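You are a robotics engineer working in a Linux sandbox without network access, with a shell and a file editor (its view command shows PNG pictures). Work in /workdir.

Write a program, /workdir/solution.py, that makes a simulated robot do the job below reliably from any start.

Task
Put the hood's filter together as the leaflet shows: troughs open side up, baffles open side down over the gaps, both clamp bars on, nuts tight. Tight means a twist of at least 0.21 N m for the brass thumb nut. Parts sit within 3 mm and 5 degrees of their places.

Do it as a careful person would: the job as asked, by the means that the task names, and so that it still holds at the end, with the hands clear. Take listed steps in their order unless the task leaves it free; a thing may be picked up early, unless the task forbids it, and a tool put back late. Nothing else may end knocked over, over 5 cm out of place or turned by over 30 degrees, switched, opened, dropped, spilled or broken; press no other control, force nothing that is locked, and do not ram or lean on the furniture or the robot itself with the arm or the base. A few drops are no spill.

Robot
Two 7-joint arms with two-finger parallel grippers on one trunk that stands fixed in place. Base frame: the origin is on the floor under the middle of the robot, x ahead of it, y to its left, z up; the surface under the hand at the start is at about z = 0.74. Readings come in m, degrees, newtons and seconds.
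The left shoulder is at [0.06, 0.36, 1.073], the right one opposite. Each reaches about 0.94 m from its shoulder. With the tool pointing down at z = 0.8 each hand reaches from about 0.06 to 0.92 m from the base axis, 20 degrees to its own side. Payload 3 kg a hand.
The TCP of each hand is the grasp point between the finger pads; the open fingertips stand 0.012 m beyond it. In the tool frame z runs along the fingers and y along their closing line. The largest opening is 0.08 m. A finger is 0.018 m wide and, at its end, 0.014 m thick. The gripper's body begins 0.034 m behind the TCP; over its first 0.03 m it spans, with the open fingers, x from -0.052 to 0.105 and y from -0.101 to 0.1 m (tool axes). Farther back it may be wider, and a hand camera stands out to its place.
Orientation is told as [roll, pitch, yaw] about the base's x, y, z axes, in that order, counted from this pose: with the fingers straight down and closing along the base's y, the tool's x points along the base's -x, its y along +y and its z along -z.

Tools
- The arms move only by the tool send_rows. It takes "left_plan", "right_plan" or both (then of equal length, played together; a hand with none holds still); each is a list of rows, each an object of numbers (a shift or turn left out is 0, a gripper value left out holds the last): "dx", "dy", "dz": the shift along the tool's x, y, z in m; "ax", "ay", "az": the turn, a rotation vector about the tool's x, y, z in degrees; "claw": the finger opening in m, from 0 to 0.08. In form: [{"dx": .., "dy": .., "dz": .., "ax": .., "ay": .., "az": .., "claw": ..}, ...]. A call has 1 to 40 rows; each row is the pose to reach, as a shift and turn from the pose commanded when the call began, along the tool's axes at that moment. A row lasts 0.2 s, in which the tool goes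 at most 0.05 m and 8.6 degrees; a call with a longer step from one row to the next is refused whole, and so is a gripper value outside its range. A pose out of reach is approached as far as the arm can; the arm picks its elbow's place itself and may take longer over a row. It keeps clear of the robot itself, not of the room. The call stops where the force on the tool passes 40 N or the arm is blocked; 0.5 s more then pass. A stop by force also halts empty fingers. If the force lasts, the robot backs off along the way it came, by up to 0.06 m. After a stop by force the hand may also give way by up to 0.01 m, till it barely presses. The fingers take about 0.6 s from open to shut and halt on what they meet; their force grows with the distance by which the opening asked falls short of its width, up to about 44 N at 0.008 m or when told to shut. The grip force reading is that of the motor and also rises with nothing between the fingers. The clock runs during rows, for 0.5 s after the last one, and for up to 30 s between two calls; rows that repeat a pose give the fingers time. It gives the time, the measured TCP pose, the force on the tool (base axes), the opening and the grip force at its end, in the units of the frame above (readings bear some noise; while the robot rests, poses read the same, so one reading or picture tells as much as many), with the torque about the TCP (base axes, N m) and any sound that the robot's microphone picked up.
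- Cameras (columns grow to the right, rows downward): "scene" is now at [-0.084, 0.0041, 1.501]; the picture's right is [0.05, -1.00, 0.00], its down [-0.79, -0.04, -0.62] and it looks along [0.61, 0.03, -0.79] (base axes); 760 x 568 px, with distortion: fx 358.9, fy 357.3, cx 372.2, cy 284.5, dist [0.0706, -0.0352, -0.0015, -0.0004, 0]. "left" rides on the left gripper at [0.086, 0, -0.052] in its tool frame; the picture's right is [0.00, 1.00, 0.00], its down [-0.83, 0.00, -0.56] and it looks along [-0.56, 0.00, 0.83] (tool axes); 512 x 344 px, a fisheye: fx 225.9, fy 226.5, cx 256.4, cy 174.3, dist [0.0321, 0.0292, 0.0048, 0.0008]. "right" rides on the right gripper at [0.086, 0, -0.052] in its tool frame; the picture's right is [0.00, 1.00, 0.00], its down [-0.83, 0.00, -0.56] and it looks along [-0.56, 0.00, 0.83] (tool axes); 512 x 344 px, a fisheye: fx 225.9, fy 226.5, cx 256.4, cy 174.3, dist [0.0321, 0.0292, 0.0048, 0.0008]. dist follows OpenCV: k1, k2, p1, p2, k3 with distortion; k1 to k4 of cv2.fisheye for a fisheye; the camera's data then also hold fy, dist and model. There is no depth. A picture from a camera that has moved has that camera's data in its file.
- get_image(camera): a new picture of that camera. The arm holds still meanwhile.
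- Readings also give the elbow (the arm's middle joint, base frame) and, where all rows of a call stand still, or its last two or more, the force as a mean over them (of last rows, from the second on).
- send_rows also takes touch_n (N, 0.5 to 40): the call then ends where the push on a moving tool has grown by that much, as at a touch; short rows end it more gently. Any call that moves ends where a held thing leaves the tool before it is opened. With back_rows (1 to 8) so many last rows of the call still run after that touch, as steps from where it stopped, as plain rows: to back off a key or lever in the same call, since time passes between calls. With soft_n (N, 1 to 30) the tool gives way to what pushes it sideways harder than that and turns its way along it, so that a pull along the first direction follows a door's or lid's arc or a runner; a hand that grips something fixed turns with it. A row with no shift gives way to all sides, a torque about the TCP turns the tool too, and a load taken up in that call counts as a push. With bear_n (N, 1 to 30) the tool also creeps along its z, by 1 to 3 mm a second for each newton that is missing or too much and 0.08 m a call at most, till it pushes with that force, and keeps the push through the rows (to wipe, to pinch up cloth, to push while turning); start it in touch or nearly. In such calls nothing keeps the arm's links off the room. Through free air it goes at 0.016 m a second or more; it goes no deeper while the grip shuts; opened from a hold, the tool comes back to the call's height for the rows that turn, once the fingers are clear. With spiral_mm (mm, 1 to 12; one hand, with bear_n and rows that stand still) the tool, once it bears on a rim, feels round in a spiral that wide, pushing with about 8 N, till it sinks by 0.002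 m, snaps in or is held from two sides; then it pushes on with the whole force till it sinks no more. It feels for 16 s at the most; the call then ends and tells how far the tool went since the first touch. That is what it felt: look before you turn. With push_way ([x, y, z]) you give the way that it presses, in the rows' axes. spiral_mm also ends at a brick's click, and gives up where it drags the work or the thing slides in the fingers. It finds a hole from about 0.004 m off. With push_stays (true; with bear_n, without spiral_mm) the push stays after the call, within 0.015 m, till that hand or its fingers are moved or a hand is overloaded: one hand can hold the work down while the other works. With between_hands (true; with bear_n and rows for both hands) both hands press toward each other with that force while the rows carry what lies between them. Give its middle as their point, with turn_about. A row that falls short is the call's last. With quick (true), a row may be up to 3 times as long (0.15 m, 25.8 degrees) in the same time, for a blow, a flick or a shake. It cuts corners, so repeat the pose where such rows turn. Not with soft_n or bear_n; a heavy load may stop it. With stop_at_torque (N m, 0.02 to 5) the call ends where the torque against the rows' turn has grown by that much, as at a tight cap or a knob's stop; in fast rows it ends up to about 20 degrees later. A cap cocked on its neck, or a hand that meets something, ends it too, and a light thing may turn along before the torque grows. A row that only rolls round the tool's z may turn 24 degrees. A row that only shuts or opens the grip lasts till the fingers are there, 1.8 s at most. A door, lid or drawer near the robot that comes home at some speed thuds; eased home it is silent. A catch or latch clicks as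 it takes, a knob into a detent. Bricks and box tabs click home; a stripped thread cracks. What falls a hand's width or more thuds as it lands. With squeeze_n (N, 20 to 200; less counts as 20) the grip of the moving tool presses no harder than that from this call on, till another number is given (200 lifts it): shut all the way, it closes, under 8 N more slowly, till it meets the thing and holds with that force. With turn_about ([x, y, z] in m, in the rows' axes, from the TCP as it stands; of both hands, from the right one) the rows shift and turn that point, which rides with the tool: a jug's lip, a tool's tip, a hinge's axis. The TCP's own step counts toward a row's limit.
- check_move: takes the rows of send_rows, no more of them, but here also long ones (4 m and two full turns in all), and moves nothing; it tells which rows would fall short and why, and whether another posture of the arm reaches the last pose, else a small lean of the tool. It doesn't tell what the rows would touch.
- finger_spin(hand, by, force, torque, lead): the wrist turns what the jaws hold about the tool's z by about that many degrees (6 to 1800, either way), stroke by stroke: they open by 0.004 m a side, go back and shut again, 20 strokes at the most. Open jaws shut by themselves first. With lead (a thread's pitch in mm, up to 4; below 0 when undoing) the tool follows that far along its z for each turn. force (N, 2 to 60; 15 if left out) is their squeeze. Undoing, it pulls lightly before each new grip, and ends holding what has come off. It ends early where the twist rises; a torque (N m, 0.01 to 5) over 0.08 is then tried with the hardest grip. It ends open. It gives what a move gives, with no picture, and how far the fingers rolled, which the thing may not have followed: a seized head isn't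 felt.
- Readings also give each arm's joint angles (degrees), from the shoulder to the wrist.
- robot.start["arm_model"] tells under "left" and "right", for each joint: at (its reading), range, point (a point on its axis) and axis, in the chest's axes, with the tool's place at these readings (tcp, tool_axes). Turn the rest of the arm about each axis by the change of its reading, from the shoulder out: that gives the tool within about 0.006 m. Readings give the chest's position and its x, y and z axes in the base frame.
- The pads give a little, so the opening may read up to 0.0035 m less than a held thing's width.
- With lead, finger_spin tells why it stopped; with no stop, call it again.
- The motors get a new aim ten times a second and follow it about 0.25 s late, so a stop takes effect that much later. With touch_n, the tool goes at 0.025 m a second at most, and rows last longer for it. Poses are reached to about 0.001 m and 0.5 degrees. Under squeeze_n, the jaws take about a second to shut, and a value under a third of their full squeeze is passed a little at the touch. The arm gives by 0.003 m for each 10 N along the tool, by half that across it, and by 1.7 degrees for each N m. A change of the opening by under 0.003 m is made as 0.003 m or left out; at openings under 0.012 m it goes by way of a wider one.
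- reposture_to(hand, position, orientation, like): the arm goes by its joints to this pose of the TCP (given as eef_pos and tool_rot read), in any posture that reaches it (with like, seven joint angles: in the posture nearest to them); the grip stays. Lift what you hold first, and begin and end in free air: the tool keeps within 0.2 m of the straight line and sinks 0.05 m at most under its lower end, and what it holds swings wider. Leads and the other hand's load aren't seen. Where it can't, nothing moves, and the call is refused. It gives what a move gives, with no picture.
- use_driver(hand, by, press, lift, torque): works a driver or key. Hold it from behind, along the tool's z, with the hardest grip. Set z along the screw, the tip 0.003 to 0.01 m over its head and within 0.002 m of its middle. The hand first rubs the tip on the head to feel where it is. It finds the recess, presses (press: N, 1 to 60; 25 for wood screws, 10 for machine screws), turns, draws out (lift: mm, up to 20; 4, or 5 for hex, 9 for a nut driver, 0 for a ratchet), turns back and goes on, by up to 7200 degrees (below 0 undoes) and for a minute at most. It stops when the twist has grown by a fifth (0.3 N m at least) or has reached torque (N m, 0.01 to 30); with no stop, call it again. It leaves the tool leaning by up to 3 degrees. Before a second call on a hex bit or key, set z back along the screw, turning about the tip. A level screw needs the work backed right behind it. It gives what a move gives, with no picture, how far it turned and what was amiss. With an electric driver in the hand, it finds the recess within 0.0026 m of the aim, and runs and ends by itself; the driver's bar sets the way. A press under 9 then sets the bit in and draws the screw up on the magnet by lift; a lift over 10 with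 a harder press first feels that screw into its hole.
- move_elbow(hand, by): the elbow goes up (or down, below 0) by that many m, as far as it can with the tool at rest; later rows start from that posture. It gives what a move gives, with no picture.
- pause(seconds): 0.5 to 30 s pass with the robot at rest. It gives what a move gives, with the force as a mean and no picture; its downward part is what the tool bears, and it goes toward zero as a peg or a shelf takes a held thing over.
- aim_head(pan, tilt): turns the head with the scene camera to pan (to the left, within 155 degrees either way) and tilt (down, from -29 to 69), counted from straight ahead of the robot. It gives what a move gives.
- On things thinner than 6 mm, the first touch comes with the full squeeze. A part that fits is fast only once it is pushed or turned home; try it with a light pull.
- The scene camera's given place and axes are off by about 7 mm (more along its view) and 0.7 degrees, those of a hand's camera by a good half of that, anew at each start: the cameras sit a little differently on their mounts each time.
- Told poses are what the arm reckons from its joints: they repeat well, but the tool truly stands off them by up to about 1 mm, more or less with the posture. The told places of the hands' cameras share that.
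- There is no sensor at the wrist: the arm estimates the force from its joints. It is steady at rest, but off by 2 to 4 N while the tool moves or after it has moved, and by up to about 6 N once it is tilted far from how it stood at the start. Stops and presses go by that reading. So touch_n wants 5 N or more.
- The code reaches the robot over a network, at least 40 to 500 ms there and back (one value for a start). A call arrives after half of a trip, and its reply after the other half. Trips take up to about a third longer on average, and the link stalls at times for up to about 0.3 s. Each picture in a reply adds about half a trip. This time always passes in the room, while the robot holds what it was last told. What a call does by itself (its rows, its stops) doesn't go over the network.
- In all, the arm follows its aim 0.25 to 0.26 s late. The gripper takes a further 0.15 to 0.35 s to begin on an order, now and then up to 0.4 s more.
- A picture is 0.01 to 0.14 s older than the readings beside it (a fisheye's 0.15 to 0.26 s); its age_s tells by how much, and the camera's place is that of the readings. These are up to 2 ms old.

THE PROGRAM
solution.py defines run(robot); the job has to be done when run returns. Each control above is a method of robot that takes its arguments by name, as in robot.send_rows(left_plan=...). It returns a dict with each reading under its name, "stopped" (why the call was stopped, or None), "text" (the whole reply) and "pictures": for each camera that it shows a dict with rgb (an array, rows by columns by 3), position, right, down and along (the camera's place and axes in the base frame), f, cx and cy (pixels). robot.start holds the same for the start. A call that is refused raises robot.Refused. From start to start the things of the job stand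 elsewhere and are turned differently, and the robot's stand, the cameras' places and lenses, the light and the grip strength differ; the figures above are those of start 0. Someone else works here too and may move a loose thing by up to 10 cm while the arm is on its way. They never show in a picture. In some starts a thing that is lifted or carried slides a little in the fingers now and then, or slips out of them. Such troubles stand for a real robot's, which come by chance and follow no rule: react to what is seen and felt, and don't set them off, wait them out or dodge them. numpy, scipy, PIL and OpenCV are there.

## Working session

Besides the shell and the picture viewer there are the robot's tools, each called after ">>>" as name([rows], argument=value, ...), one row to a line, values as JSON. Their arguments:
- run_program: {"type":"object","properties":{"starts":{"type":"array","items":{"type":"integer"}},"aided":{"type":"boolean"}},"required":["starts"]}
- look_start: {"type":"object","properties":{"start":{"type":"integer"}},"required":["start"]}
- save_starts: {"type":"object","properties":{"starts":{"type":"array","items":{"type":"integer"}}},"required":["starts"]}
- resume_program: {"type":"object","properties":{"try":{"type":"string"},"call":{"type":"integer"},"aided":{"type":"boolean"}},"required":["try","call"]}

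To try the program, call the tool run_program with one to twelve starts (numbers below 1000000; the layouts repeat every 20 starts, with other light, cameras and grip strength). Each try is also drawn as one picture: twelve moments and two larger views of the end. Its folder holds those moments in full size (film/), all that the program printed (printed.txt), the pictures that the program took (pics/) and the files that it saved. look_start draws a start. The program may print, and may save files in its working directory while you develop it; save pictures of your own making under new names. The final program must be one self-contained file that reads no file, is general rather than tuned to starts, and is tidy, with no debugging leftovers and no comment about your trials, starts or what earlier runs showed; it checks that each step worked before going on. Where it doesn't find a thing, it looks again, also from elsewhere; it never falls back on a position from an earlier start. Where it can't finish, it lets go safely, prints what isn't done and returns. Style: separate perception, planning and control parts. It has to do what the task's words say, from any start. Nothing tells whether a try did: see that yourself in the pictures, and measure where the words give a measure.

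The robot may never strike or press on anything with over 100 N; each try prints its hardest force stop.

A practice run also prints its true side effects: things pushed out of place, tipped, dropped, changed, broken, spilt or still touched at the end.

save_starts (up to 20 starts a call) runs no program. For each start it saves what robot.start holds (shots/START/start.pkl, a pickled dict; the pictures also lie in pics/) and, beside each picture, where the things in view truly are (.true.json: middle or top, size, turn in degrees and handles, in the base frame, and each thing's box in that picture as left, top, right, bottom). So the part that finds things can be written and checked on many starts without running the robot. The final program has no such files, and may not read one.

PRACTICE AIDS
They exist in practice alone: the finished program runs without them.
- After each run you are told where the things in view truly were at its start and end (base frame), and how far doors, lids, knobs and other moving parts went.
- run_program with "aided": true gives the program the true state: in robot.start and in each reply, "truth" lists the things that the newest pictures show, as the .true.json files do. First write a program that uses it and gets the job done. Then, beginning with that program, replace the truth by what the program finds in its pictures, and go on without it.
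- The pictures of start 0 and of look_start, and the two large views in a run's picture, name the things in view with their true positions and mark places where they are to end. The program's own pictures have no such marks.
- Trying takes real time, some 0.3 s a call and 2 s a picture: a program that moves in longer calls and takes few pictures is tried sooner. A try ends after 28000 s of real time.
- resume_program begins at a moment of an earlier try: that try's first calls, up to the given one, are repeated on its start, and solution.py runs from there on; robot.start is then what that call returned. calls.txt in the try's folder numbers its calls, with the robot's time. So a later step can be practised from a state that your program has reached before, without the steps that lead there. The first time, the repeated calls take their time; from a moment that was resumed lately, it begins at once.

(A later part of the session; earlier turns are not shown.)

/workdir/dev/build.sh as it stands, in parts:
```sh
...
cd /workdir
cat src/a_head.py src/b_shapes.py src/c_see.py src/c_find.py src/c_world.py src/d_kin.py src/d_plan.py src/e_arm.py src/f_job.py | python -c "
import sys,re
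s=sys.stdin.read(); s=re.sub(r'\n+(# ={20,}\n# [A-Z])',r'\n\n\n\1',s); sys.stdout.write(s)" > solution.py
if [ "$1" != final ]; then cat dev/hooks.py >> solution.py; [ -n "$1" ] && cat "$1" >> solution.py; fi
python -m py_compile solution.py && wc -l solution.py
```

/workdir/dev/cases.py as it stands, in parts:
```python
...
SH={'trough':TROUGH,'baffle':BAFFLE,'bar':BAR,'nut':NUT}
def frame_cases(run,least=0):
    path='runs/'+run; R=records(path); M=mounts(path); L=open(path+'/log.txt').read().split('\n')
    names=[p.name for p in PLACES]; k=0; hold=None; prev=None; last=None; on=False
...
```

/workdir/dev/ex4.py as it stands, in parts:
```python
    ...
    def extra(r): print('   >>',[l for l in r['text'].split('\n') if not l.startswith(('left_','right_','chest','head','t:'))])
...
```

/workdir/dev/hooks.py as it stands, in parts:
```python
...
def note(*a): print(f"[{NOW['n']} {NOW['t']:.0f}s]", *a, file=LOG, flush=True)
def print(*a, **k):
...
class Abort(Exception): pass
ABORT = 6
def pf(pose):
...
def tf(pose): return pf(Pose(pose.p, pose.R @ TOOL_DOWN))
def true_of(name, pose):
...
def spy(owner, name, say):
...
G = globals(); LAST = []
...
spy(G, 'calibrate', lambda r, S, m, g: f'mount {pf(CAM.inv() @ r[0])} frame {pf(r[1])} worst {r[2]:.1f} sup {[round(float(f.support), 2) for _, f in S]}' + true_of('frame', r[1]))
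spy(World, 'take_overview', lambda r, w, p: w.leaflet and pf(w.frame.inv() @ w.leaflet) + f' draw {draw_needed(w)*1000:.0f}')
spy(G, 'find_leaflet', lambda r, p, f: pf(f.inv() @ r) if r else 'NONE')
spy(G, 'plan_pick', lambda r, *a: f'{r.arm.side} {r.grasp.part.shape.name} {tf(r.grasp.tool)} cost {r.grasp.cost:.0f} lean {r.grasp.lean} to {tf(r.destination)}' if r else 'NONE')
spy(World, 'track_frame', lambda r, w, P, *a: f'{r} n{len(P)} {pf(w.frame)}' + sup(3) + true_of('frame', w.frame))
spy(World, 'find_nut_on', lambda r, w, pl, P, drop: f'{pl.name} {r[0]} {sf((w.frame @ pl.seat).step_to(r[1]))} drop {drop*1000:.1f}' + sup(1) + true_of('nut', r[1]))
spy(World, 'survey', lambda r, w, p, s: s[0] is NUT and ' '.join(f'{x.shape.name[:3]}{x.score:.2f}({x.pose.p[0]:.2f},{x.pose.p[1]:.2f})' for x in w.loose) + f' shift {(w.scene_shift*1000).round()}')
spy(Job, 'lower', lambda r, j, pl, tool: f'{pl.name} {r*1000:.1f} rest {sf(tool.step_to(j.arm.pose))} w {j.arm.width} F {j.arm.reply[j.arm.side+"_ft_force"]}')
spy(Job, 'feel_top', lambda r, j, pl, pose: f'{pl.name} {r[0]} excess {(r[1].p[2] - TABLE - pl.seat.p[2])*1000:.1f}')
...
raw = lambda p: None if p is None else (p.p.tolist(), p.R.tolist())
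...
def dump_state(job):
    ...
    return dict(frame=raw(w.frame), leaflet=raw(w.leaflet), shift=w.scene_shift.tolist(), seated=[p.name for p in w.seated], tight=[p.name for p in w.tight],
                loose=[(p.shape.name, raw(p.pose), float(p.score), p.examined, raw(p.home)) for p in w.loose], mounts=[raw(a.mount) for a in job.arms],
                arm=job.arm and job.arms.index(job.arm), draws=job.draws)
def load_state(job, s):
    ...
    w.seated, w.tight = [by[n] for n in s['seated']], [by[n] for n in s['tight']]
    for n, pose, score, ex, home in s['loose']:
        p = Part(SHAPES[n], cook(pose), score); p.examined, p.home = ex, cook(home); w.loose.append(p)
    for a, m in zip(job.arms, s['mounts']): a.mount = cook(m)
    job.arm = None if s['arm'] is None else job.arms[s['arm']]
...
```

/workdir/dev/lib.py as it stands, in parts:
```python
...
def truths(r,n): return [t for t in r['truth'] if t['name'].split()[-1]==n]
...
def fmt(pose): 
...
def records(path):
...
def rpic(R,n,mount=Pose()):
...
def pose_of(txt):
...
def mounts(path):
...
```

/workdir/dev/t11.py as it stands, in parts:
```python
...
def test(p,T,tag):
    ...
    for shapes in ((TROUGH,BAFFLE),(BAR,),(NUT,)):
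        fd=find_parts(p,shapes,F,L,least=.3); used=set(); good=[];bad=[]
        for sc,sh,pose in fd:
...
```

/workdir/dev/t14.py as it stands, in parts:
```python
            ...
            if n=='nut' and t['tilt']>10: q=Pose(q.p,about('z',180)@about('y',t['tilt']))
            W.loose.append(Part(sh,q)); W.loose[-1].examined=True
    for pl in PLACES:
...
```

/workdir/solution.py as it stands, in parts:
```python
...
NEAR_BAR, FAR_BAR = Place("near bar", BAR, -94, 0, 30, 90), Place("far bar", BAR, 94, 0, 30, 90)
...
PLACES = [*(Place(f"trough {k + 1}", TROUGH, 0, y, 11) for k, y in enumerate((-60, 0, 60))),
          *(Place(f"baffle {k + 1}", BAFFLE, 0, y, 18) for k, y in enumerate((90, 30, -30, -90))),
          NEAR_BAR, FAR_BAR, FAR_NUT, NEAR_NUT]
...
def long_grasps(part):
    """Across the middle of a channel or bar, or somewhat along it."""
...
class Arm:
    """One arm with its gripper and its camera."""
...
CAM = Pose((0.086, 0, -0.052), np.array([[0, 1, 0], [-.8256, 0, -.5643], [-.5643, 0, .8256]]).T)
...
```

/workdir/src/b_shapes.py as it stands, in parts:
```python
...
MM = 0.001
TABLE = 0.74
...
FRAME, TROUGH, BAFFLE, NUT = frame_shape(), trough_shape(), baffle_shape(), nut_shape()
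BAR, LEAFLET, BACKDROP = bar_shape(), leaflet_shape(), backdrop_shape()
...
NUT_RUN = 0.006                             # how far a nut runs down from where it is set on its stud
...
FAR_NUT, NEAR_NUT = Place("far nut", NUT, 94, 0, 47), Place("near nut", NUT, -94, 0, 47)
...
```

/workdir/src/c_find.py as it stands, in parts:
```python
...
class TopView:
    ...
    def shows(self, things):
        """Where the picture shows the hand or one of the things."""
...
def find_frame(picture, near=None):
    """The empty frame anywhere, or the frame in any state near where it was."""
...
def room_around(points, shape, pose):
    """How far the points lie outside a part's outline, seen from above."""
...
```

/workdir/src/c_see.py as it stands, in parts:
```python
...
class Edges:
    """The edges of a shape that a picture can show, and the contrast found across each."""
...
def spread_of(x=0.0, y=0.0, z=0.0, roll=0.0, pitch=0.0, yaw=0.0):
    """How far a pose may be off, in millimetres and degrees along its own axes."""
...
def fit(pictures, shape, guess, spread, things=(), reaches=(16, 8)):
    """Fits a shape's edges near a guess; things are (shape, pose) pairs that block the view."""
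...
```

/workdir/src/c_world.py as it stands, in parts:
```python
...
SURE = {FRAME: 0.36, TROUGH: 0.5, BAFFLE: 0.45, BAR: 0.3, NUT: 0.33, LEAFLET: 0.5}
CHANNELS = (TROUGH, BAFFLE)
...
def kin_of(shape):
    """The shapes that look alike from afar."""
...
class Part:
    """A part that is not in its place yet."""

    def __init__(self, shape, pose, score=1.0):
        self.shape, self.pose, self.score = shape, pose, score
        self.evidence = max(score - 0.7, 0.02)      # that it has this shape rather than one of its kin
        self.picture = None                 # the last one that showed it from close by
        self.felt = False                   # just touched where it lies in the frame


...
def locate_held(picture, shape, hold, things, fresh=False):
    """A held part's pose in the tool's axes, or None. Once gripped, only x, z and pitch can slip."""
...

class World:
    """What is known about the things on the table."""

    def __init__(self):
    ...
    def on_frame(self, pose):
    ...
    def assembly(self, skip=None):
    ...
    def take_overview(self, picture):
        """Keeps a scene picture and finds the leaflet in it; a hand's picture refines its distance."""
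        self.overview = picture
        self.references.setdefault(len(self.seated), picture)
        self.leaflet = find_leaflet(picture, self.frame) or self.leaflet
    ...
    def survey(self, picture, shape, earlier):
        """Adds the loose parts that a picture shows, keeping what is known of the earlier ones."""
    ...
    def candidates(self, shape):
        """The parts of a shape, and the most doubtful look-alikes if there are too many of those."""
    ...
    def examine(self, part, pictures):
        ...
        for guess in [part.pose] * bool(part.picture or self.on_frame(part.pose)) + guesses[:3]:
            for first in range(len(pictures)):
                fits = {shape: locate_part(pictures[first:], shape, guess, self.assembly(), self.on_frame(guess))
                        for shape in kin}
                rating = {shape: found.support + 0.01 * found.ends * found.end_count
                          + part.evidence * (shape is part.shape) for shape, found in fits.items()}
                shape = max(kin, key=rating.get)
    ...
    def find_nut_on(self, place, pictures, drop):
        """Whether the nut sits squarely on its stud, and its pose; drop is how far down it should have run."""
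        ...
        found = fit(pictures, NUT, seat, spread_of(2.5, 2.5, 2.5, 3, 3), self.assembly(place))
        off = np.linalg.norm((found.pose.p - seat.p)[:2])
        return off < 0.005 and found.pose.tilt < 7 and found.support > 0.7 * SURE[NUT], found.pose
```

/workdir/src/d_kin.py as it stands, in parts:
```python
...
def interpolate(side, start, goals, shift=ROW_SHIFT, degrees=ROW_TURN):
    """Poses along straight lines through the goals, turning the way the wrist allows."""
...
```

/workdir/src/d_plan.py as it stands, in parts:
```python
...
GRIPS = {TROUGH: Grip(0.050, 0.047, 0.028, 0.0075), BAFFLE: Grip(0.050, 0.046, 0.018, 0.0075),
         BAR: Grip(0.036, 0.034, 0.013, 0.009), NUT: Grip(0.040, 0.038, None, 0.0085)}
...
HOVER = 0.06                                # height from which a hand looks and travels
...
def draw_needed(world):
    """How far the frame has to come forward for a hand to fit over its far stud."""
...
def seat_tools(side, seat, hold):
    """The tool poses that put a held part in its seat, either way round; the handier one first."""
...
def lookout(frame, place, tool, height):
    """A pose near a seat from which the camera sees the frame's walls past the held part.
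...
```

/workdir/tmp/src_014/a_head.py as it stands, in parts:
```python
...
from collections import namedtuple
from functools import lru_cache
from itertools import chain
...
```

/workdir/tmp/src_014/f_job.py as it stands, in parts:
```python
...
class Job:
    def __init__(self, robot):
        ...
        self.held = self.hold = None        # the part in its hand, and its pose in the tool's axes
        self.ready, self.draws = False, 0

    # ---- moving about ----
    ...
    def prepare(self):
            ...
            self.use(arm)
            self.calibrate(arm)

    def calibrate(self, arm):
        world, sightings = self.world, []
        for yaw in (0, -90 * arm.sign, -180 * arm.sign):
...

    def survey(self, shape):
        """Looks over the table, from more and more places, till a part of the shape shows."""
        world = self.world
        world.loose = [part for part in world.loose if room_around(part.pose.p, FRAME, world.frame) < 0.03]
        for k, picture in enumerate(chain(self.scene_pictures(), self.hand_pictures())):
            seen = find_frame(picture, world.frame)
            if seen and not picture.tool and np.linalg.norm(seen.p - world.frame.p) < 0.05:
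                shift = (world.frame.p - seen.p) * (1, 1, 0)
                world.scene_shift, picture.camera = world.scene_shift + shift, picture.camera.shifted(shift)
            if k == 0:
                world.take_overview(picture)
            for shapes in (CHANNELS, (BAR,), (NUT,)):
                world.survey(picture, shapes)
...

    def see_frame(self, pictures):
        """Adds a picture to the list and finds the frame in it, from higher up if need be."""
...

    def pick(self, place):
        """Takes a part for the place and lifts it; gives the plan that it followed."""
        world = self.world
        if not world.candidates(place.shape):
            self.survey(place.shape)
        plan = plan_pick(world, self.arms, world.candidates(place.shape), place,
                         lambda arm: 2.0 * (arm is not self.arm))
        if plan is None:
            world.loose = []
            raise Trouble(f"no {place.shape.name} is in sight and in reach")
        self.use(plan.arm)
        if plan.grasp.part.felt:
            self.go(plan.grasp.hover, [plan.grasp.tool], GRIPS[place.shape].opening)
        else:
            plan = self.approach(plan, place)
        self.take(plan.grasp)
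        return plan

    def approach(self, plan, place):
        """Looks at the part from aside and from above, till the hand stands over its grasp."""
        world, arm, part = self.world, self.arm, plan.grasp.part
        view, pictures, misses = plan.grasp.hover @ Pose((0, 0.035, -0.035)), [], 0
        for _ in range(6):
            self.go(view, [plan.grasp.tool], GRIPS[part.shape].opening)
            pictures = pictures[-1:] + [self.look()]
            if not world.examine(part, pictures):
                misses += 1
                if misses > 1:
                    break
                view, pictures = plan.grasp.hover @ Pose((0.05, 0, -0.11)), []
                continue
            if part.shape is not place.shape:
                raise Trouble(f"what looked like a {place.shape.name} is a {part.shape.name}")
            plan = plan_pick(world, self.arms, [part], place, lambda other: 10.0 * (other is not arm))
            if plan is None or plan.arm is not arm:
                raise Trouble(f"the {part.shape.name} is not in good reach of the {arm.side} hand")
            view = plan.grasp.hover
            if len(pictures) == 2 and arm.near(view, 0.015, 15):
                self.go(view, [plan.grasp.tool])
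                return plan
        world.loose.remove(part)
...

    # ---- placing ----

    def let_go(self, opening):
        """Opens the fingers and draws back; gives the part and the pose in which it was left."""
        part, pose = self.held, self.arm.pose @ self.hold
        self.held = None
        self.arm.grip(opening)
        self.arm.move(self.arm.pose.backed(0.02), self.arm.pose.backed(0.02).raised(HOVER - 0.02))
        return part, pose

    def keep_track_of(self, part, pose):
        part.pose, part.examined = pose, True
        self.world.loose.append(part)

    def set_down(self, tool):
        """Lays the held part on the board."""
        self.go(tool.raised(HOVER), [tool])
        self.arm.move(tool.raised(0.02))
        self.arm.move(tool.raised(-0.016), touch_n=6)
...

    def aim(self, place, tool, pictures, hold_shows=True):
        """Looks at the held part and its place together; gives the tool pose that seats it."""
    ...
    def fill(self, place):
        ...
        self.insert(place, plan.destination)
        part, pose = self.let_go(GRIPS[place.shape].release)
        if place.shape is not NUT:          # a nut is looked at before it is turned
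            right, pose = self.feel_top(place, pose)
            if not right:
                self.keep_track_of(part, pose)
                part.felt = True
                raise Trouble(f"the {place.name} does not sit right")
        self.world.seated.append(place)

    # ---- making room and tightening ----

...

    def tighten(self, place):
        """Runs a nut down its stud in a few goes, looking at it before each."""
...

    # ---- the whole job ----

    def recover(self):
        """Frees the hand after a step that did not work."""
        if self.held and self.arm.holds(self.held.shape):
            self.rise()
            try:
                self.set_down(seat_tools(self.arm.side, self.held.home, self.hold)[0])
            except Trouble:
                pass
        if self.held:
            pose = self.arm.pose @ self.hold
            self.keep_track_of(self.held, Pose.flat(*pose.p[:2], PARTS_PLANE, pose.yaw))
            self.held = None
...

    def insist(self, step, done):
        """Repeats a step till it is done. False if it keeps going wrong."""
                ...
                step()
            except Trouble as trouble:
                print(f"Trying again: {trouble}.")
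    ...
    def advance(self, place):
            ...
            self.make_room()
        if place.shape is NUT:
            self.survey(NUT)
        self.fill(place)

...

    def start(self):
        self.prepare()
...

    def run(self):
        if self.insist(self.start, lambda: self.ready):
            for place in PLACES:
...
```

```bash
cd /workdir && cat > dev/ed.py <<'E'
def sub(path, old, new, count=1):
    s=open(path).read(); assert old in s, (path, old[:60]); open(path,'w').write(s.replace(old,new,count))
def cut(path, start, end, new):
    s=open(path).read(); a=s.index(start); b=s.index(end,a) if end else len(s); open(path,'w').write(s[:a]+new+s[b:])
E
python - <<'E'
import sys; sys.path.insert(0,'dev')
from ed import *
J='src/f_job.py'
sub(J,'''        self.ready, self.draws = False, 0
''','''        self.origin = None                  # where on the table that part lay
        self.ready, self.draws = False, 0
''')
cut(J,'    def survey(self, shape):','    def see_frame(','''    def survey(self, shape):
        """Looks over the table, from more and more places, till a part of the shape shows."""
        world = self.world
        earlier, world.loose = world.loose, []
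        for k, picture in enumerate(chain(self.scene_pictures(), self.hand_pictures())):
            if k == 0:
                world.take_overview(picture)
            world.survey(picture, shape, earlier)
            if world.candidates(shape):
                return

''')
sub('src/c_world.py','''        self.overview = picture
        self.references''','''        seen = find_frame(picture, self.frame) or self.frame
        if self.overview is None:
            self.scene_shift = self.frame.p - seen.p
            picture.camera = picture.camera.shifted(self.scene_shift)
        elif np.linalg.norm(seen.p - self.frame.p) > 0.02:
            self.frame, self.references = seen, {}
        self.overview = picture
        self.references''')
cut(J,'    def pick(self, place):','    # ---- placing','''    def pick(self, place):
        """Takes a part for the place and lifts it; gives the plan that it followed."""
        world = self.world
        felt = [part for part in world.loose if part.felt]
        if not felt:
            self.survey(place.shape)
        plan = plan_pick(world, self.arms, felt or world.candidates(place.shape), place,
                         lambda arm: 10.0 * (arm is not self.arm))
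        if plan is None:
            world.loose = []
            raise Trouble(f"no {place.shape.name} is in sight and in reach")
        self.use(plan.arm)
        if felt:
            self.go(plan.grasp.hover, [plan.grasp.tool], GRIPS[place.shape].opening)
        else:
            plan = self.approach(plan, place)
        self.take(plan.grasp)
        return plan

    def approach(self, plan, place):
        """Looks at the part from aside and from above, till the hand stands over its grasp."""
        world, arm, part = self.world, self.arm, plan.grasp.part
        view, pictures, misses = plan.grasp.hover @ Pose((0, 0.035, -0.035)), [], 0
        for _ in range(6):
            self.go(view, [plan.grasp.tool], GRIPS[part.shape].opening)
            pictures = pictures[-1:] + [self.look()]
            if not world.examine(part, pictures):
                misses += 1
                if misses > 1:
                    break
                view, pictures = plan.grasp.hover @ Pose((0.05, 0, -0.11)), []
                continue
            if part.shape is not place.shape:
                raise Trouble(f"what looked like a {place.shape.name} is a {part.shape.name}")
            if part.shape is NUT and sits_squarely(part.pose, world.frame @ place.seat):
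                world.seated.append(place)
                raise Trouble("the nut is on its stud after all")
            plan = plan_pick(world, self.arms, [part], place, lambda other: 30.0 * (other is not arm))
            if plan is None or plan.arm is not arm:
                raise Trouble(f"the {part.shape.name} is not in good reach of the {arm.side} hand")
            view = plan.grasp.hover
            if len(pictures) == 2 and arm.near(view, 0.015, 15):
                self.go(view, [plan.grasp.tool])
                return plan
        world.loose.remove(part)
        if misses > 1:
            world.blanks.append(part)
        else:
            world.failures.append((arm.side, plan.grasp.tool))
        raise Trouble(f"the hand does not get over the {part.shape.name}")

    def take(self, grasp):
        world, arm, part = self.world, self.arm, grasp.part
        felt, part.felt = part.felt, False
        world.failures.append((arm.side, grasp.tool))
        if arm.move(grasp.tool.backed(0.028), claw=GRIPS[part.shape].opening):
            arm.feel_to(grasp.tool, 0.004, 8)
        if not arm.near(grasp.tool, 0.005, 3):
            raise Trouble(f"the fingers do not get down beside the {part.shape.name}")
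        arm.grip(0.0)
        hold = arm.holds(part.shape) and arm.pose.inv() @ grasp.tool @ grasp.hold
        if hold and not felt:
            hold = locate_held(arm.look(), part.shape, hold, world.assembly(), fresh=True)
        if not hold:
            arm.grip(GRIPS[part.shape].opening)
            raise Trouble(f"the fingers did not shut on the {part.shape.name} as planned")
        world.failures.pop()
        world.loose.remove(part)
        self.held, self.hold = part, hold
        if not world.on_frame(part.pose):
            self.origin = part.pose
        arm.move(arm.pose.raised(0.012), arm.pose.raised(HOVER))
        self.check_grip()

''')
cut(J,'    def let_go(','    def aim(','''    def let_go(self, opening):
        """Opens the fingers and draws back; gives the pose in which the part was left."""
        pose = self.arm.pose @ self.hold
        self.held = None
        self.arm.grip(opening)
        self.arm.move(self.arm.pose.backed(0.02), self.arm.pose.backed(0.02).raised(HOVER - 0.02))
        return pose

    def set_down(self, tool):
        """Lays the held part on the table."""
        self.go(tool.raised(HOVER), [tool])
        self.arm.move(tool.raised(0.02))
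        self.arm.move(tool.raised(-0.016), touch_n=6)
        self.let_go(GRIPS[self.held.shape].opening)

''')
cut(J,'        part, pose = self.let_go(GRIPS[place','        self.world.seated.append(place)\n\n    # ---- making','''        pose = self.let_go(GRIPS[place.shape].release)
        if place.shape is not NUT:          # a nut is looked at before it is turned
            right, pose = self.feel_top(place, pose)
            if not right:
                self.world.loose.append(Part(place.shape, pose, felt=True))
                raise Trouble(f"the {place.name} does not sit right")
''')
sub('src/c_world.py','def __init__(self, shape, pose, score=1.0):','def __init__(self, shape, pose, score=1.0, felt=False):')
sub('src/c_world.py','self.felt = False                   # just','self.felt = felt                    # just')
cut('src/c_world.py','        off = np.linalg.norm((found.pose.p - seat.p)',None,'''        return sits_squarely(found.pose, seat) and found.support > 0.7 * SURE[NUT], found.pose
''')
sub('src/c_world.py','class World:','''def sits_squarely(nut, seat):
    return np.linalg.norm((nut.p - seat.p)[:2]) < 0.005 and nut.tilt < 7


class World:''')
cut(J,'    def tighten(','    # ---- the whole job','''    def spin(self, turns, force):
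        """Turns the nut between the fingers; gives the turns made and whether it has come tight."""
        arm = self.arm
        arm.read(self.robot.finger_spin(hand=arm.side, by=360 * turns, force=force, torque=TORQUE, lead=THREAD_PITCH))
        return arm.reply.get("fingers rolled", 0) / 360, "torque asked" in (arm.stopped or "")

    def tighten(self, place):
        """Runs a nut down its stud in a few goes, looking at it before each."""
        self.use(self.arm or self.arms[0])
        drop, tight = 0.0, False
        for turns, force in ((1, 20), (3, 40), (3, 40), (2, 40), (2, 60), (2, 60), (0, 0)):
            tool, pictures = self.stand_over(place, drop)
            right, pose = self.world.find_nut_on(place, pictures, drop)
            if not right:
                self.world.seated.remove(place)
                raise Trouble(f"the {place.name} is not on its stud")
            drop = float(np.clip(TABLE + place.seat.p[2] - pose.p[2], 0, NUT_RUN))
            if tight and drop > NUT_RUN - 0.002:
                return self.world.tight.append(place)
            if turns:
                self.reach_down(Pose(pose.p, tool.R).raised(GRIPS[NUT].rise))
                made, tight = self.spin(turns, force)
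                drop = min(drop + made * THREAD_PITCH * MM, NUT_RUN)
                self.arm.grip(GRIPS[NUT].release)
                self.rise()
        raise Trouble(f"the {place.name} does not come tight")

''')
cut(J,'    def recover(','    def insist(','''    def recover(self):
        """Frees the hand after a step that did not work."""
        if self.held and self.arm.holds(self.held.shape):
            self.rise()
            with suppress(Trouble):
                self.set_down(seat_tools(self.arm.side, self.origin, self.hold)[0])
        self.held = None
        if self.arm:
            self.rise()

''')
sub(J,'except Trouble as trouble:','except (Trouble, self.robot.Refused) as trouble:')
sub(J,'''        if place.shape is NUT:
            self.survey(NUT)
        self.fill(place)''','''        self.fill(place)''')
cut(J,'    def start(self):','    def run(self):','')
sub(J,'self.insist(self.start, lambda','self.insist(self.prepare, lambda')
sub(J,'''            self.calibrate(arm)

''','''            self.calibrate(arm)
        self.ready = True

''')
sub('src/a_head.py','from functools','from contextlib import suppress\nfrom functools')

H='dev/hooks.py'
cut(H,"spy(World, 'survey'","spy(Job, 'lower'","""spy(World, 'survey', lambda r, w, p, s, e: ' '.join(f'{x.shape.name[:3]}{x.score:.2f}({x.pose.p[0]:.2f},{x.pose.p[1]:.2f})' for x in w.loose if x.shape in kin_of(s)))
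spy(G, 'find_fallen', lambda r, p, b, s, f: r and pf(r) + true_of(s.name, r))
""")
sub(H,"cost {r.grasp.cost:.0f} lean","cost {r.grasp.cost:.0f}/{r.cost:.0f} lean")
sub(H,"spy(World, 'take_overview', lambda r, w, p: w.leaflet and pf(w.frame.inv() @ w.leaflet) + f' draw {draw_needed(w)*1000:.0f}')\nspy(G, 'find_leaflet', lambda r, p, f: pf(f.inv() @ r) if r else 'NONE')",
 "spy(World, 'take_overview', lambda r, w, p: pf(w.frame) + (' leaf ' + pf(w.frame.inv() @ w.leaflet) if w.leaflet else '') + f' draw {draw_needed(w)*1000:.0f}')")
sub(H,"loose=[(p.shape.name, raw(p.pose), float(p.score), p.examined, raw(p.home)) for p in w.loose], ","")
cut(H,"    for n, pose, score, ex, home","    for a, m in zip","")
sub(H,"ABORT = 6","ABORT = 8")
E
cat > dev/x_batch.py <<'E'
import os, random
FRAMES = LAYOUTS
def layout(job):
    f = [t for t in job.robot.start['truth'] if t['name'] == 'filter frame'][0]
    return min(range(20), key=lambda i: np.linalg.norm(np.array(FRAMES[i]) - f['centre']))
DROPS = {}
def inject(job, kinds, each):
    """Opens the fingers on the way to the frame."""
    global ABORT; ABORT = 60
    rnd = random.Random(layout(job)); old = Job.line_up
    def line_up(job, place, tool):
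        if place.shape in kinds and DROPS.get(place.name, 0) < each:
            DROPS[place.name] = DROPS.get(place.name, 0) + 1
            goal = lookout(job.world.frame, place, tool, HOVER); job.rise()
            start = goal @ Pose.flat(0, 0, 0, 0) if DROPS[place.name] > 1 else job.arm.pose
            path = interpolate(job.arm.side, job.arm.pose, [goal], 0.01)
            path = [p for p in path if room_around(p.p, FRAME, job.world.frame) < 0.02] or [goal]
            at = rnd.choice(path + [goal] * (len(path) // 5))
            job.go(at); job.arm.grip(place.shape.width + 0.008); note('INJECTED DROP', tf(job.arm.pose))
            job.arm.rest(); job.check_grip()
        return old(job, place, tool)
    Job.line_up = line_up
    real = World.examine
    def examine(w, part, pictures):
        kept, before = list(pictures), part.pose
        ok = real(w, part, pictures)
        ts = [t for t in NOW['truth'] if t['name'].split()[-1] == part.shape.name]
        t = min(ts, key=lambda t: np.linalg.norm(t['centre'] - before.p), default=None)
        if t and w.on_frame(before) and part.shape in CHANNELS and (not ok or np.linalg.norm(part.pose.p - t['centre']) > 0.005):
            pictures[:] = kept
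            fits = [fit(pictures, part.shape, Pose(t['centre'], about('z', t['yaw'] + 90) @ turn(math.radians(t['tilt']) * np.array([math.cos(a), math.sin(a), 0]))), spread_of(1, 1, 1, 3, 1.5, 1), w.assembly()) for a in np.arange(8) * math.pi / 4]
            best = max(fits, key=lambda f: f.support + 0.2 * f.ends); part.pose, part.picture = best.pose, pictures[-1]
            note('TRUTH USED', ok, pf(best.pose), f'{best.support:.2f}|{best.ends:.2f}'); return True
        return ok
    World.examine = examine
    seen = G['find_fallen']
    def fallen(picture, before, shape, frame):
        r = seen(picture, before, shape, frame)
        seats = [(frame @ p.seat).p for p in job.world.seated]
        ts = [t for t in NOW['truth'] if t['name'].split()[-1] == shape.name and room_around(np.array(t['centre']), FRAME, frame) < 0.03 and all(np.linalg.norm(s - t['centre']) > 0.008 for s in seats)]
        if ts and (r is None or np.linalg.norm((r.p - ts[0]['centre'])[:2]) > 0.04):
            note('TRUTH USED for fallen', ts[0]['centre']); return Pose.flat(*ts[0]['centre'], ts[0]['yaw'] + 90)
        return r
    G['find_fallen'] = fallen
def torque_test(job):
    job.use(job.arms[0]); arm, robot = job.arm, job.robot
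    def truth():
        t = robot.get_image(camera=arm.side)['truth']
        return [(x['centre'][:2] if x['name'][-1] == 'e' else x['centre'][2], x['yaw']) for x in t if x['name'].endswith('frame') or (x['name'].endswith('nut') and np.linalg.norm(x['centre'] - arm.pose.p) < .05)]
    def say(tag, look=False):
        arm.read(robot.pause(seconds=0.5)); r = arm.reply
        note('TQ', tag, r[arm.side + '_tool_rot'][2], 'T', r[arm.side + '_torque'][2], r[arm.side + '_grip_force'], truth() if look else '')
    def over():
        job.rise(); tool, pics = job.stand_over(NEAR_NUT, 0.006)
        ok, pose = job.world.find_nut_on(NEAR_NUT, pics, 0.006)
        job.reach_down(Pose(pose.p + 0.0085 * UP, tool.R))
    def ramp_test(n):
        for k in range(2): arm.send([{'az': 1.0}]); say(' free')
        arm.send([{'claw': 0.0}], squeeze_n=200); say(' gripped', True)
        for k in range(n):
            arm.send([{'az': 1.0}]); say(f' step', k in (1, n - 1))
        arm.grip(0.038); say(' open')
    def spin(torque):
        arm.read(robot.finger_spin(hand=arm.side, by=45, force=40, torque=torque, lead=1.0))
        note('TQ SPIN', torque, arm.stopped, arm.reply.get('fingers rolled')); say('spun', True); arm.grip(0.038)
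    over(); ramp_test(5)
    for torque in (0.35, 0.5, 0.65):
        over(); spin(torque)
    over(); ramp_test(5); job.park()
_run = Job.run
def batch(job):
    k = layout(job); note('layout', k, os.getcwd())
    if k in (1, 5, 8, 12): inject(job, CHANNELS, 2); PLACES_RUN = 7
    if k in (6,): inject(job, (BAR, NUT), 2)
    if k in (1, 5, 8, 12):
        fin = job.finished; job.finished = lambda p: p.shape not in CHANNELS or fin(p)
    _run(job)
    if k in (0, 16, 7) and len(job.world.tight) == 2: torque_test(job)
Job.run = batch
E
cat > dev/mk.sh <<'E'
#!/bin/bash
cd /workdir; python - <<'P' > tmp/extra.py
import json
print('LAYOUTS =',[[t['centre'] for t in json.load(open(f'shots/{s}/pics/000_scene.true.json'))['things'] if t['name']=='filter frame'][0] for s in range(20)])
P
cat $1 >> tmp/extra.py; dev/build.sh tmp/extra.py; head -1 tmp/extra.py | cut -c1-700
E
chmod +x dev/mk.sh; dev/mk.sh dev/x_batch.py
sed -i 's/find_parts(p,shapes,F,L,least=.3)/find_parts(p,shapes,F,[],L,least=.3)/; s/p=Picture(st\[.pictures.\]\[.scene.\])/p=scene(st["pictures"]["scene"])/' dev/t11.py
sed -i 's/; W.loose\[-1\].examined=True//; s/f. c{g.cost:.0f}. if g.cost else/f" c{g.cost:.0f}" if g.cost>1 else/' dev/t14.py
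(python dev/t11.py | paste - - - - | cut -c1-250 > tmp/t11.txt &) ; python dev/t14.py; cat tmp/t11.txt | sed 's/  */ /g'
```

```text
1961 solution.py
LAYOUTS = [[0.543, 0.028, 0.761], [0.643, 0.034, 0.761], [0.601, 0.125, 0.761], [0.649, 0.088, 0.761], [0.64, -0.02, 0.761], [0.659, 0.078, 0.761], [0.595, 0.094, 0.761], [0.5, 0.026, 0.761], [0.602, -0.008, 0.761], [0.544, 0.079, 0.761], [0.508, 0.038, 0.761], [0.602, 0.001, 0.761], [0.61, -0.009, 0.761], [0.496, 0.038, 0.761], [0.514, 0.105, 0.761], [0.56, 0.079, 0.761], [0.651, 0.034, 0.761], [0.492, 0.079, 0.761], [0.54, -0.02, 0.761], [0.542, -0.017, 0.761]]
0 draw 4 home 23 23 |tro l -88>5 |tro l -86>5 |tro l -96>5 |baf r 38>5 |baf r 91>5 |baf r 90>5 |baf r 92>5 |bar l -85>-85 |bar l -85>-85 |nut l -60>5 |nut l 0>5 m6,7 4s
1 draw 5 home 23 23 |tro l -92>0 |tro l -83>0 |tro l 24>0 |baf r 95>0 |baf r 94>0 |baf r 94>0 |baf r 103>0 |bar r 88>90 |bar l -92>-90 |nut l 0>-180 |nut l -60>0 3s
2 draw -19 home 23 19 |tro l -87>-7 |tro l -85>-7 |tro l -89>-7 |baf l -82>-7 |baf r -9>-7 |baf r 88>-7 |baf r -110>-7 |bar l -90>-97 |bar l -90>-97 |nut l -60>-7 |nut l 0>-7 7s
3 draw -3 home 23 23 |tro l -92>3 c4 |tro l 92>3 c4 |tro l -90>3 c9 |baf r 89>3 c9 |baf r 100>3 |baf r 88>3 |baf r 91>3 |bar r 87>93 |bar l -93>-87 |nut l 0>0 c21 lean38 |nut l -30>3 |nut l -180>0 c40 lean-18 |nut l -30>3 7s
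4 draw 15 home 20 21 |tro l -9>0 |tro l -91>0 |tro l -98>0 |baf r 94>0 |baf r 85>0 |baf r 93>0 |baf r 83>0 |bar l -90>-90 |bar r 90>-90 |nut r 30>0 |nut l -60>0 6s
5 draw 10 home 23 23 |tro l -94>-2 |tro l -96>-2 |tro l -92>-2 |baf r 54>-2 c14 |baf r 94>-2 |baf r 93>-2 |baf r 94>-2 |bar l -90>-92 |bar l -90>-92 |nut l 0>-2 |nut l -120>-2 5s
6 draw 6 home 22 20 |tro l -87>3 |tro l -60>3 |tro l -94>3 |baf r 88>3 |baf r -46>3 |baf r 87>3 |baf r 94>3 |bar r 87>93 |bar l -93>-87 |nut l -60>-177 |nut l -60>3 2s
7 draw -4 home 23 23 |tro l -97>2 |tro l -92>2 |tro l -197>2 c4 |baf r 90>2 |baf r 108>2 |baf r 92>2 |baf l -92>2 |bar l -88>-88 |bar l -88>-88 |nut l -60>2 |nut l -30>-30 c23 lean26 |nut l -30>2 6s
8 draw -27 home 22 22 |tro l -91>-5 |tro l -93>-5 |tro l -89>-5 |baf r 90>-5 |baf r 89>-5 |baf r 107>-5 |baf r 113>-5 |bar r 89>85 |bar r 89>85 |nut l -30>-5 |nut l -120>-5 2s
9 draw -24 home 23 19 |tro l -65>4 |tro l -92>4 |tro l -90>4 |baf r 87>4 |baf r 88>4 |baf r 86>4 |baf r 85>4 |bar r 90>94 |bar r 90>94 |nut l -30>4 |nut r 60>4 4s
10 draw 10 home 23 23 |tro l -92>2 |tro l -63>2 |tro l -95>2 |baf r 102>2 |baf r 94>2 |baf r 101>2 |baf l -96>2 |bar l -88>-88 |bar l -88>-88 |nut r 30>2 |nut l 0>0 c23 lean38 |nut l -30>2 5s
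11 draw -18 home 23 22 |tro l -60>-3 |tro l -90>-3 |tro l 24>-3 |baf r 28>-3 |baf r 90>-3 |baf r 88>-3 |baf r 90>-3 |bar r 92>87 |bar r 92>87 |nut l -30>-3 |nut l -120>-3 2s
12 draw -0 home 23 22 |tro l -92>-3 |tro l -86>-3 |tro l -90>-3 |baf r 90>-3 |baf r 89>-3 |baf r 85>-3 |baf r 102>-3 |bar l -86>-93 |bar l -86>-93 |nut l 30>-3 |nut l -150>-3 3s
13 draw -21 home 20 23 |tro l -89>-7 |tro l -87>-7 |tro l -76>-7 |baf r 94>-7 |baf r 93>-7 |baf r 95>-7 |baf l -88>-7 |bar l -91>-97 |bar l -91>-97 |nut r 30>-7 |nut l -60>-60 c23 lean26 |nut r 30>-7 9s
14 draw 7 home 18 23 |tro l -91>0 |tro l -92>0 |tro l -88>0 |baf r 79>180 |baf r 90>0 |baf r 95>0 |baf r -92>0 m6,10 |bar r 90>90 |bar r 90>90 |nut l -30>-30 c23 lean26 |nut l -30>0 c12 |nut r 180>0 c22 lean-18 |nut l -30>0 4s
15 draw -8 home 23 22 |tro l -88>1 |tro l -92>1 |tro l -101>1 |baf r 91>1 |baf r 90>1 |baf r 89>1 |baf r 88>1 |bar l -90>-89 |bar l -90>-89 |nut l -60>1 |nut l -30>1 1s
16 draw 31 home 20 21 |tro l -22>4 |tro l -90>4 |tro l -92>4 |baf r 29>4 |baf r 90>4 |baf r 89>4 |baf r 88>4 |bar r 87>94 |bar l -93>-86 |nut l 30>4 |nut l -120>4 2s
17 draw 14 home 23 24 |tro l -93>-3 |tro l -115>-3 |tro l -100>-3 |baf r 90>-3 |baf r 89>-3 |baf r -49>-3 |baf l -91>-3 |bar l -90>-93 |bar l -90>-93 |nut r 30>-3 |nut l 0>0 c20 lean38 |nut l -30>-3 3s
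18 draw 10 home 23 23 |tro l -90>0 |tro l -88>0 |tro l -92>0 |baf r 5>0 |baf r 90>0 |baf r 89>0 |baf r 88>0 |bar r 89>90 |bar r 89>90 |nut l -30>0 |nut l 30>0 2s
19 draw 6 home 20 23 |tro l -90>3 |tro l -88>3 |tro l -92>3 |baf r 90>3 |baf r -44>3 |baf r 101>3 |baf l -86>3 |bar r 87>93 |bar r 87>93 |nut l 30>3 |nut l 30>3 3s
0 frame [-5. -8.] 1 leaf [-94. 1.] 0	 trough min 0.97 bad [('tr', np.float64(0.83), [0.64, -0.34]), ('tr', np.float64(0.51), [0.91, 0.5])] miss [('baffle', [0.652, -0.33])]	 bar min 0.88 bad [] miss []	 nut min 0.82 bad [] miss [] 3.9
1 frame [-10. 6.] 0 leaf [-97. 0.] 0	 trough min 0.68 bad [('tr', np.float64(0.58), [0.88, 0.43]), ('tr', np.float64(0.45), [0.92, -0.43]), ('ba', np.float64(0.43), [0.23, -0.53])] miss []	 bar min 0.84 bad [] miss []	 nut min 0.88 bad [
2 frame [-8. 2.] 1	 trough min 0.93 bad [('tr', np.float64(0.95), [0.71, -0.23]), ('tr', np.float64(0.58), [0.22, -0.55]), ('tr', np.float64(0.44), [0.92, 0.61])] miss [('baffle', [0.718, -0.235])]	 bar min 0.86 bad [] miss []	 nut min 0.85
3 frame [11. -3.] 0	 trough min 0.87 bad [('tr', np.float64(0.38), [0.24, 0.64]), ('tr', np.float64(0.37), [0.91, -0.29]), ('tr', np.float64(0.35), [0.22, 0.51])] miss []	 bar min 0.81 bad [] miss []	 nut min 0.32 bad [('nu', np.float64(0.35
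4 frame [ 5. -3.] 0	 trough min 0.92 bad [('tr', np.float64(0.56), [0.87, -0.44]), ('tr', np.float64(0.53), [0.92, -0.35]), ('tr', np.float64(0.47), [0.92, -0.48])] miss []	 bar min 0.76 bad [] miss []	 nut min 0.78 bad [] miss [] 3.5
5 frame [ 1. -28.] 2 leaf [-86. 4.] 1	 trough min 0.8 bad [('tr', np.float64(0.4), [0.23, 0.63])] miss []	 bar min 0.79 bad [] miss []	 nut min 0.82 bad [('nu', np.float64(0.49), [0.35, 0.57]), ('nu', np.float64(0.42), [0.35, 0.45]), ('nu
6 frame [-10. 1.] 0	 trough min 0.9 bad [('tr', np.float64(0.93), [0.69, -0.25]), ('tr', np.float64(0.56), [0.77, 0.6]), ('tr', np.float64(0.52), [0.22, -0.55])] miss [('baffle', [0.714, -0.266])]	 bar min 0.81 bad [] miss []	 nut min 0.59
7 frame [-5. 21.] 1 leaf [-95. 2.] -1	 trough min 0.95 bad [('ba', np.float64(0.31), [0.22, 0.6])] miss []	 bar min 0.81 bad [] miss []	 nut min 0.87 bad [] miss [] 3.2
8 frame [33. -2.] 2 leaf [-77. -10.] 1	 trough min 0.9 bad [('tr', np.float64(0.47), [0.19, 0.24]), ('tr', np.float64(0.38), [0.22, 0.6]), ('tr', np.float64(0.37), [0.19, 0.13])] miss []	 bar min 0.82 bad [] miss []	 nut min 0.84 bad [('nu',
9 frame [-19. 11.] -1 leaf [-98. 11.] 0	 trough min 0.96 bad [('tr', np.float64(0.46), [0.87, -0.24]), ('tr', np.float64(0.39), [0.86, -0.27]), ('tr', np.float64(0.35), [0.86, -0.19])] miss []	 bar min 0.83 bad [] miss []	 nut min 0.81 bad
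10 frame [-0. 2.] 1 leaf [-93. 4.] 1	 trough min 0.96 bad [('tr', np.float64(0.43), [0.22, -0.55]), ('tr', np.float64(0.4), [0.23, 0.63]), ('tr', np.float64(0.33), [0.92, 0.55])] miss []	 bar min 0.88 bad [] miss []	 nut min 0.46 bad [] m
11 frame [-2. -4.] 0	 trough min 0.96 bad [('tr', np.float64(0.84), [0.69, -0.34]), ('tr', np.float64(0.54), [0.87, -0.54]), ('ba', np.float64(0.48), [0.92, 0.46])] miss [('baffle', [0.698, -0.333])]	 bar min 0.84 bad [] miss []	 nut min 0.7
12 frame [-10. -1.] 0 leaf [-99. 0.] 0	 trough min 0.86 bad [('tr', np.float64(0.74), [0.87, -0.54]), ('tr', np.float64(0.71), [0.66, -0.38]), ('tr', np.float64(0.61), [0.92, -0.38])] miss [('baffle', [0.68, -0.394])]	 bar min 0.75 bad [] mi
13 frame [-16. -13.] -2 leaf [-95. -5.] -1	 trough min 0.96 bad [('tr', np.float64(0.62), [0.55, -0.31]), ('tr', np.float64(0.51), [0.87, 0.47]), ('ba', np.float64(0.45), [0.86, 0.38])] miss [('baffle', [0.58, -0.314])]	 bar min 0.87 bad [] mi
14 frame [ -1. -28.] 0 leaf [-95. 2.] 0	 trough min 0.94 bad [('tr', np.float64(0.61), [0.72, 0.48]), ('ba', np.float64(0.39), [0.85, 0.46]), ('ba', np.float64(0.35), [0.84, 0.57])] miss []	 bar min 0.85 bad [] miss []	 nut min 0.62 bad []
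15 frame [8. 1.] -1 leaf [-93. -1.] 1	 trough min 0.93 bad [('tr', np.float64(0.36), [0.92, -0.3]), ('ba', np.float64(0.32), [0.25, 0.62]), ('ba', np.float64(0.31), [0.23, 0.61])] miss []	 bar min 0.85 bad [] miss []	 nut min 0.89 bad [] mi
16 frame [ 9. -7.] -1	 trough min 0.65 bad [('tr', np.float64(0.49), [0.76, 0.42]), ('ba', np.float64(0.41), [0.86, -0.19]), ('tr', np.float64(0.41), [0.87, 0.43])] miss [('baffle', [0.767, -0.283])]	 bar min 0.9 bad [] miss []	 nut min 0.98
17 frame [-4. 3.] 0 leaf [-97. 2.] 0	 trough min 0.92 bad [('tr', np.float64(0.86), [0.61, -0.22]), ('tr', np.float64(0.35), [0.24, 0.65]), ('tr', np.float64(0.33), [0.24, 0.52])] miss [('baffle', [0.626, -0.237])]	 bar min 0.84 bad [] miss 
18 frame [ 18. -10.] 0 leaf [-95. -5.] 1	 trough min 0.91 bad [('tr', np.float64(0.87), [0.68, -0.35]), ('tr', np.float64(0.43), [0.92, 0.3]), ('tr', np.float64(0.42), [0.23, 0.62])] miss [('baffle', [0.667, -0.329])]	 bar min 0.81 bad [] miss
19 frame [3. 2.] -3 leaf [-93. 4.] 0	 trough min 0.96 bad [('tr', np.float64(0.91), [0.66, -0.33]), ('tr', np.float64(0.64), [0.89, -0.47]), ('tr', np.float64(0.62), [0.92, -0.34])] miss [('baffle', [0.659, -0.335])]	 bar min 0.86 bad [] miss
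```

```bash
cd /workdir && python - <<'E'
import sys; sys.path.insert(0,'dev')
from ed import *
W='src/c_world.py'
sub(W,'''        self.evidence = max(score - 0.7, 0.02)      # that it has this shape rather than one of its kin
''','''        # How much speaks for this shape rather than its kin; from afar a baffle may look too short.
        self.evidence = max(score - 0.7, 0.02) if shape is BAFFLE else 0.05 * score
''')
sub(W,'''            for first in range(len(pictures)):
''','''            evidence = part.evidence * (room_around(guess.p, part.shape, part.pose) < 0.005)
            for first in range(len(pictures)):
''')
sub(W,"+ part.evidence * (shape is part.shape)","+ evidence * (shape is part.shape)")
E
cat > dev/t35.py <<'E'
from cases import *
out=[]
for run in sys.argv[1:]:
    path='runs/'+run; R=records(path); M=mounts(path); L=open(path+'/log.txt').read()
    rows={}
    for m in re.finditer(r'\[(\d+) \d+s\] locate_part (trough|baffle) n(\d) (\(\S+\)) sup ([\d.]+)\|[\d.]+\|([\d.]+)/',L): rows.setdefault((int(m[1]),int(m[3])),{})[m[2]]=(pose_of(m[4]),float(m[5]),float(m[6]))
    imgs=[n for n in range(len(R)) if R[n][0]=='get_image']
    for (n,k),d in rows.items():
        if len(d)<2: continue
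        side=R[n][1]['camera']; ps=[rpic(R,x,M[side]) for x in imgs[imgs.index(n)-k+1:imgs.index(n)+1]]
        T=[t for t in R[n][2]['truth'] if t['name'].split()[-1] in('trough','baffle')]
        best=max(d.values(),key=lambda x:x[1])
        if best[1]<.45: continue
        t=min(T,key=lambda t:np.linalg.norm(t['centre']-best[0].p)); true=t['name'].split()[-1]; r={}
        for s in d:
            ec=sum(Edges(p,SH[s],d[s][0],(),4).crosswise.sum() for p in ps)//k
            r[s]=(d[s][1]+.01*d[s][2]*ec,d[s][1]+.5*d[s][2],ec)
        o=[s for s in d if s!=true][0]; out.append((round(r[true][0]-r[o][0],2),round(r[true][1]-r[o][1],2),run[4:],n,k,true,r[true][2],r[o][2]))
out.sort(); print(len(out)); [print(*x) for x in out[:14]]
E
python dev/t35.py 013_start{0,3,13,16} 014_start{0,1,3,4,13,16}
```

```text
40
0.07 -0.16 start1 31 1 trough 48 24
0.18 0.18 start1 109 1 baffle 48 44
0.19 -0.02 start4 101 1 trough 48 24
0.22 0.03 start13 95 1 trough 48 24
0.24 0.24 start1 96 1 baffle 48 48
0.28 0.06 start16 60 1 trough 48 24
0.28 0.06 start4 31 1 trough 48 24
0.3 0.07 start16 88 1 trough 48 24
0.31 0.09 start13 98 2 trough 48 24
0.32 0.09 start1 34 1 trough 48 24
0.35 0.34 start1 104 1 baffle 48 45
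0.36 0.38 start1 91 1 baffle 45 43
0.37 0.14 start1 37 2 trough 48 24
0.38 0.15 start4 34 2 trough 48 24
```

```bash
cd /workdir && dev/mk.sh dev/x_batch.py >/dev/null; python -m pyflakes solution.py 2>&1 | head; cat > dev/t36.py <<'E'
from cases import *
class Rb: pass
def setup(run,n,k):
    path='runs/'+run; R=records(path); M=mounts(path); L=open(path+'/log.txt').read(); r=Rb(); r.start=R[0][2]
    arms=[Arm(r,'left'),Arm(r,'right')]
    for a in arms: a.mount=CAM@M[a.side]; a.read(R[n-1][2])
    W=World(); W.frame=pose_of([m[2] for m in re.finditer(r'\[(\d+) \d+s\] track_frame True n\d (\(\S+\))',L) if int(m[1])<n][-1]); W.seated=PLACES[:k]
    return R,M,arms,W
if __name__=='__main__':
    R,M,arms,W=setup('014_start4',217,6); W.take_overview(rpic(R,28)); W.survey(W.overview,BAFFLE,[]); print([(p.shape.name,round(p.score,2),p.pose.p.round(2)) for p in W.loose])
    part=min(W.loose,key=lambda p:np.linalg.norm(p.pose.p-(.766,-.36,.75))); t=time.time()
    print(W.examine(part,[rpic(R,n,M['right']) for n in(214,217)]),fmt(part.pose),time.time()-t)
    for g in long_grasps(W,arms[1],part): print(fmt(g.tool),round(g.cost))
    R,M,arms,W=setup('014_start3',301,8); W.take_overview(rpic(R,307)); W.survey(W.overview,BAR,[]); print([(p.shape.name,round(p.score,2),p.pose.p.round(3)) for p in W.loose])
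    part=W.candidates(BAR)[0]; t=time.time()
    print(W.examine(part,[rpic(R,n,M['left']) for n in(301,304)]),fmt(part.pose),time.time()-t,truths(R[301][2],'bar'))
    for g in long_grasps(W,arms[0],part): print(fmt(g.tool),round(g.cost))
    P=plan_pick(W,arms,[part],FAR_BAR); print(P.arm.side,fmt(P.grasp.tool),P.cost)
    for run,ns,k in (('014_start16',(305,),9),('014_start16',(452,461),10),('014_start4',(434,),10),('014_start13',(426,),10)):
        for n in ns:
            R=records('runs/'+run); n=min((i for i in range(len(R)) if R[i][0]=='get_image' and R[i][1]['camera']=='scene'),key=lambda i:abs(i-n))
            R,M,arms,W=setup(run,n,k); W.take_overview(rpic(R,n)); W.survey(W.overview,NUT,[]); print(run,n,[(p.shape.name,round(p.score,2),p.pose.p.round(2).tolist()) for p in W.loose])
E
python dev/t36.py
```

```text
python3.13: No module named pyflakes
[('baffle', np.float64(0.99), array([ 0.53, -0.33,  0.76])), ('baffle', np.float64(0.98), array([ 0.6 , -0.33,  0.76])), ('trough', np.float64(0.98), array([0.6 , 0.29, 0.76])), ('trough', np.float64(0.96), array([0.46, 0.38, 0.76])), ('baffle', np.float64(0.96), array([ 0.43, -0.4 ,  0.76])), ('baffle', np.float64(0.92), array([ 0.75, -0.36,  0.76])), ('trough', np.float64(0.91), array([0.68, 0.26, 0.76])), ('bar', np.float64(0.86), array([ 0.48, -0.02,  0.76])), ('bar', np.float64(0.76), array([ 0.43, -0.02,  0.76])), ('nut', np.float64(0.98), array([0.53, 0.23, 0.76])), ('nut', np.float64(0.78), array([0.44, 0.21, 0.76]))]
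True (766.0,-359.5,748.0 | 0.0,0.0,85.35) 1.3858044147491455
(765.2,-369.8,755.5 | -180.0,0.0,-94.65) 33
(763.8,-387.7,755.5 | -180.0,0.0,-94.65) 38
(762.3,-405.7,755.5 | -180.0,0.0,-94.65) 42
(760.8,-423.6,755.5 | -180.0,0.0,-94.65) 46
(766.9,-349.2,755.5 | 180.0,0.0,85.35) 33
(768.3,-331.2,755.5 | 180.0,0.0,85.35) 4
(769.8,-313.3,755.5 | 180.0,0.0,85.35) 9
(771.3,-295.4,755.5 | 180.0,0.0,85.35) 14
[('bar', np.float64(0.78), array([0.59 , 0.105, 0.763])), ('nut', np.float64(0.89), array([0.375, 0.362, 0.76 ]))]
True (588.1,105.7,771.0 | -1.6,-0.4,-90.98) 1.878894329071045 [{'name': 'blue clamp bar', 'centre': [0.557, 0.083, 0.77], 'size': [0.262, 0.023, 0.008], 'yaw': -87.0, 'tilt': 0, 'foot_top_z': [0.766, 0.774]}, {'name': 'blue clamp bar', 'centre': [0.589, 0.106, 0.77], 'size': [0.262, 0.023, 0.008], 'yaw': -91.0, 'tilt': 0, 'foot_top_z': [0.766, 0.774]}]
(588.3,105.8,780.0 | -178.4,0.4,89.02) 33
(588.6,123.8,779.9 | -178.4,0.4,89.02) 38
(588.9,141.8,779.8 | -178.4,0.4,89.02) 42
(589.2,159.8,779.6 | -178.4,0.4,89.02) 46
(588.3,105.8,780.0 | 178.4,-0.4,-90.98) 33
(588.0,87.8,780.1 | 178.4,-0.4,-90.98) 38
(587.7,69.8,780.3 | 178.4,-0.4,-90.98) 42
(587.4,51.8,780.4 | 178.4,-0.4,-90.98) 46
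left (588.3,105.8,780.0 | -178.4,0.4,89.02) -64.97136683838535
014_start16 305 [('nut', np.float64(0.99), [0.51, 0.35, 0.76]), ('nut', np.float64(0.95), [0.44, 0.4, 0.76]), ('nut', np.float64(0.45), [0.33, -0.56, 0.76])]
014_start16 452 [('nut', np.float64(0.95), [0.44, 0.4, 0.76]), ('nut', np.float64(0.43), [0.33, -0.16, 0.76]), ('nut', np.float64(0.42), [0.33, -0.41, 0.76])]
014_start16 461 [('nut', np.float64(0.94), [0.44, 0.4, 0.76])]
014_start4 433 [('nut', np.float64(0.8), [0.43, 0.22, 0.76])]
014_start13 426 [('nut', np.float64(0.73), [0.31, 0.37, 0.76])]
```

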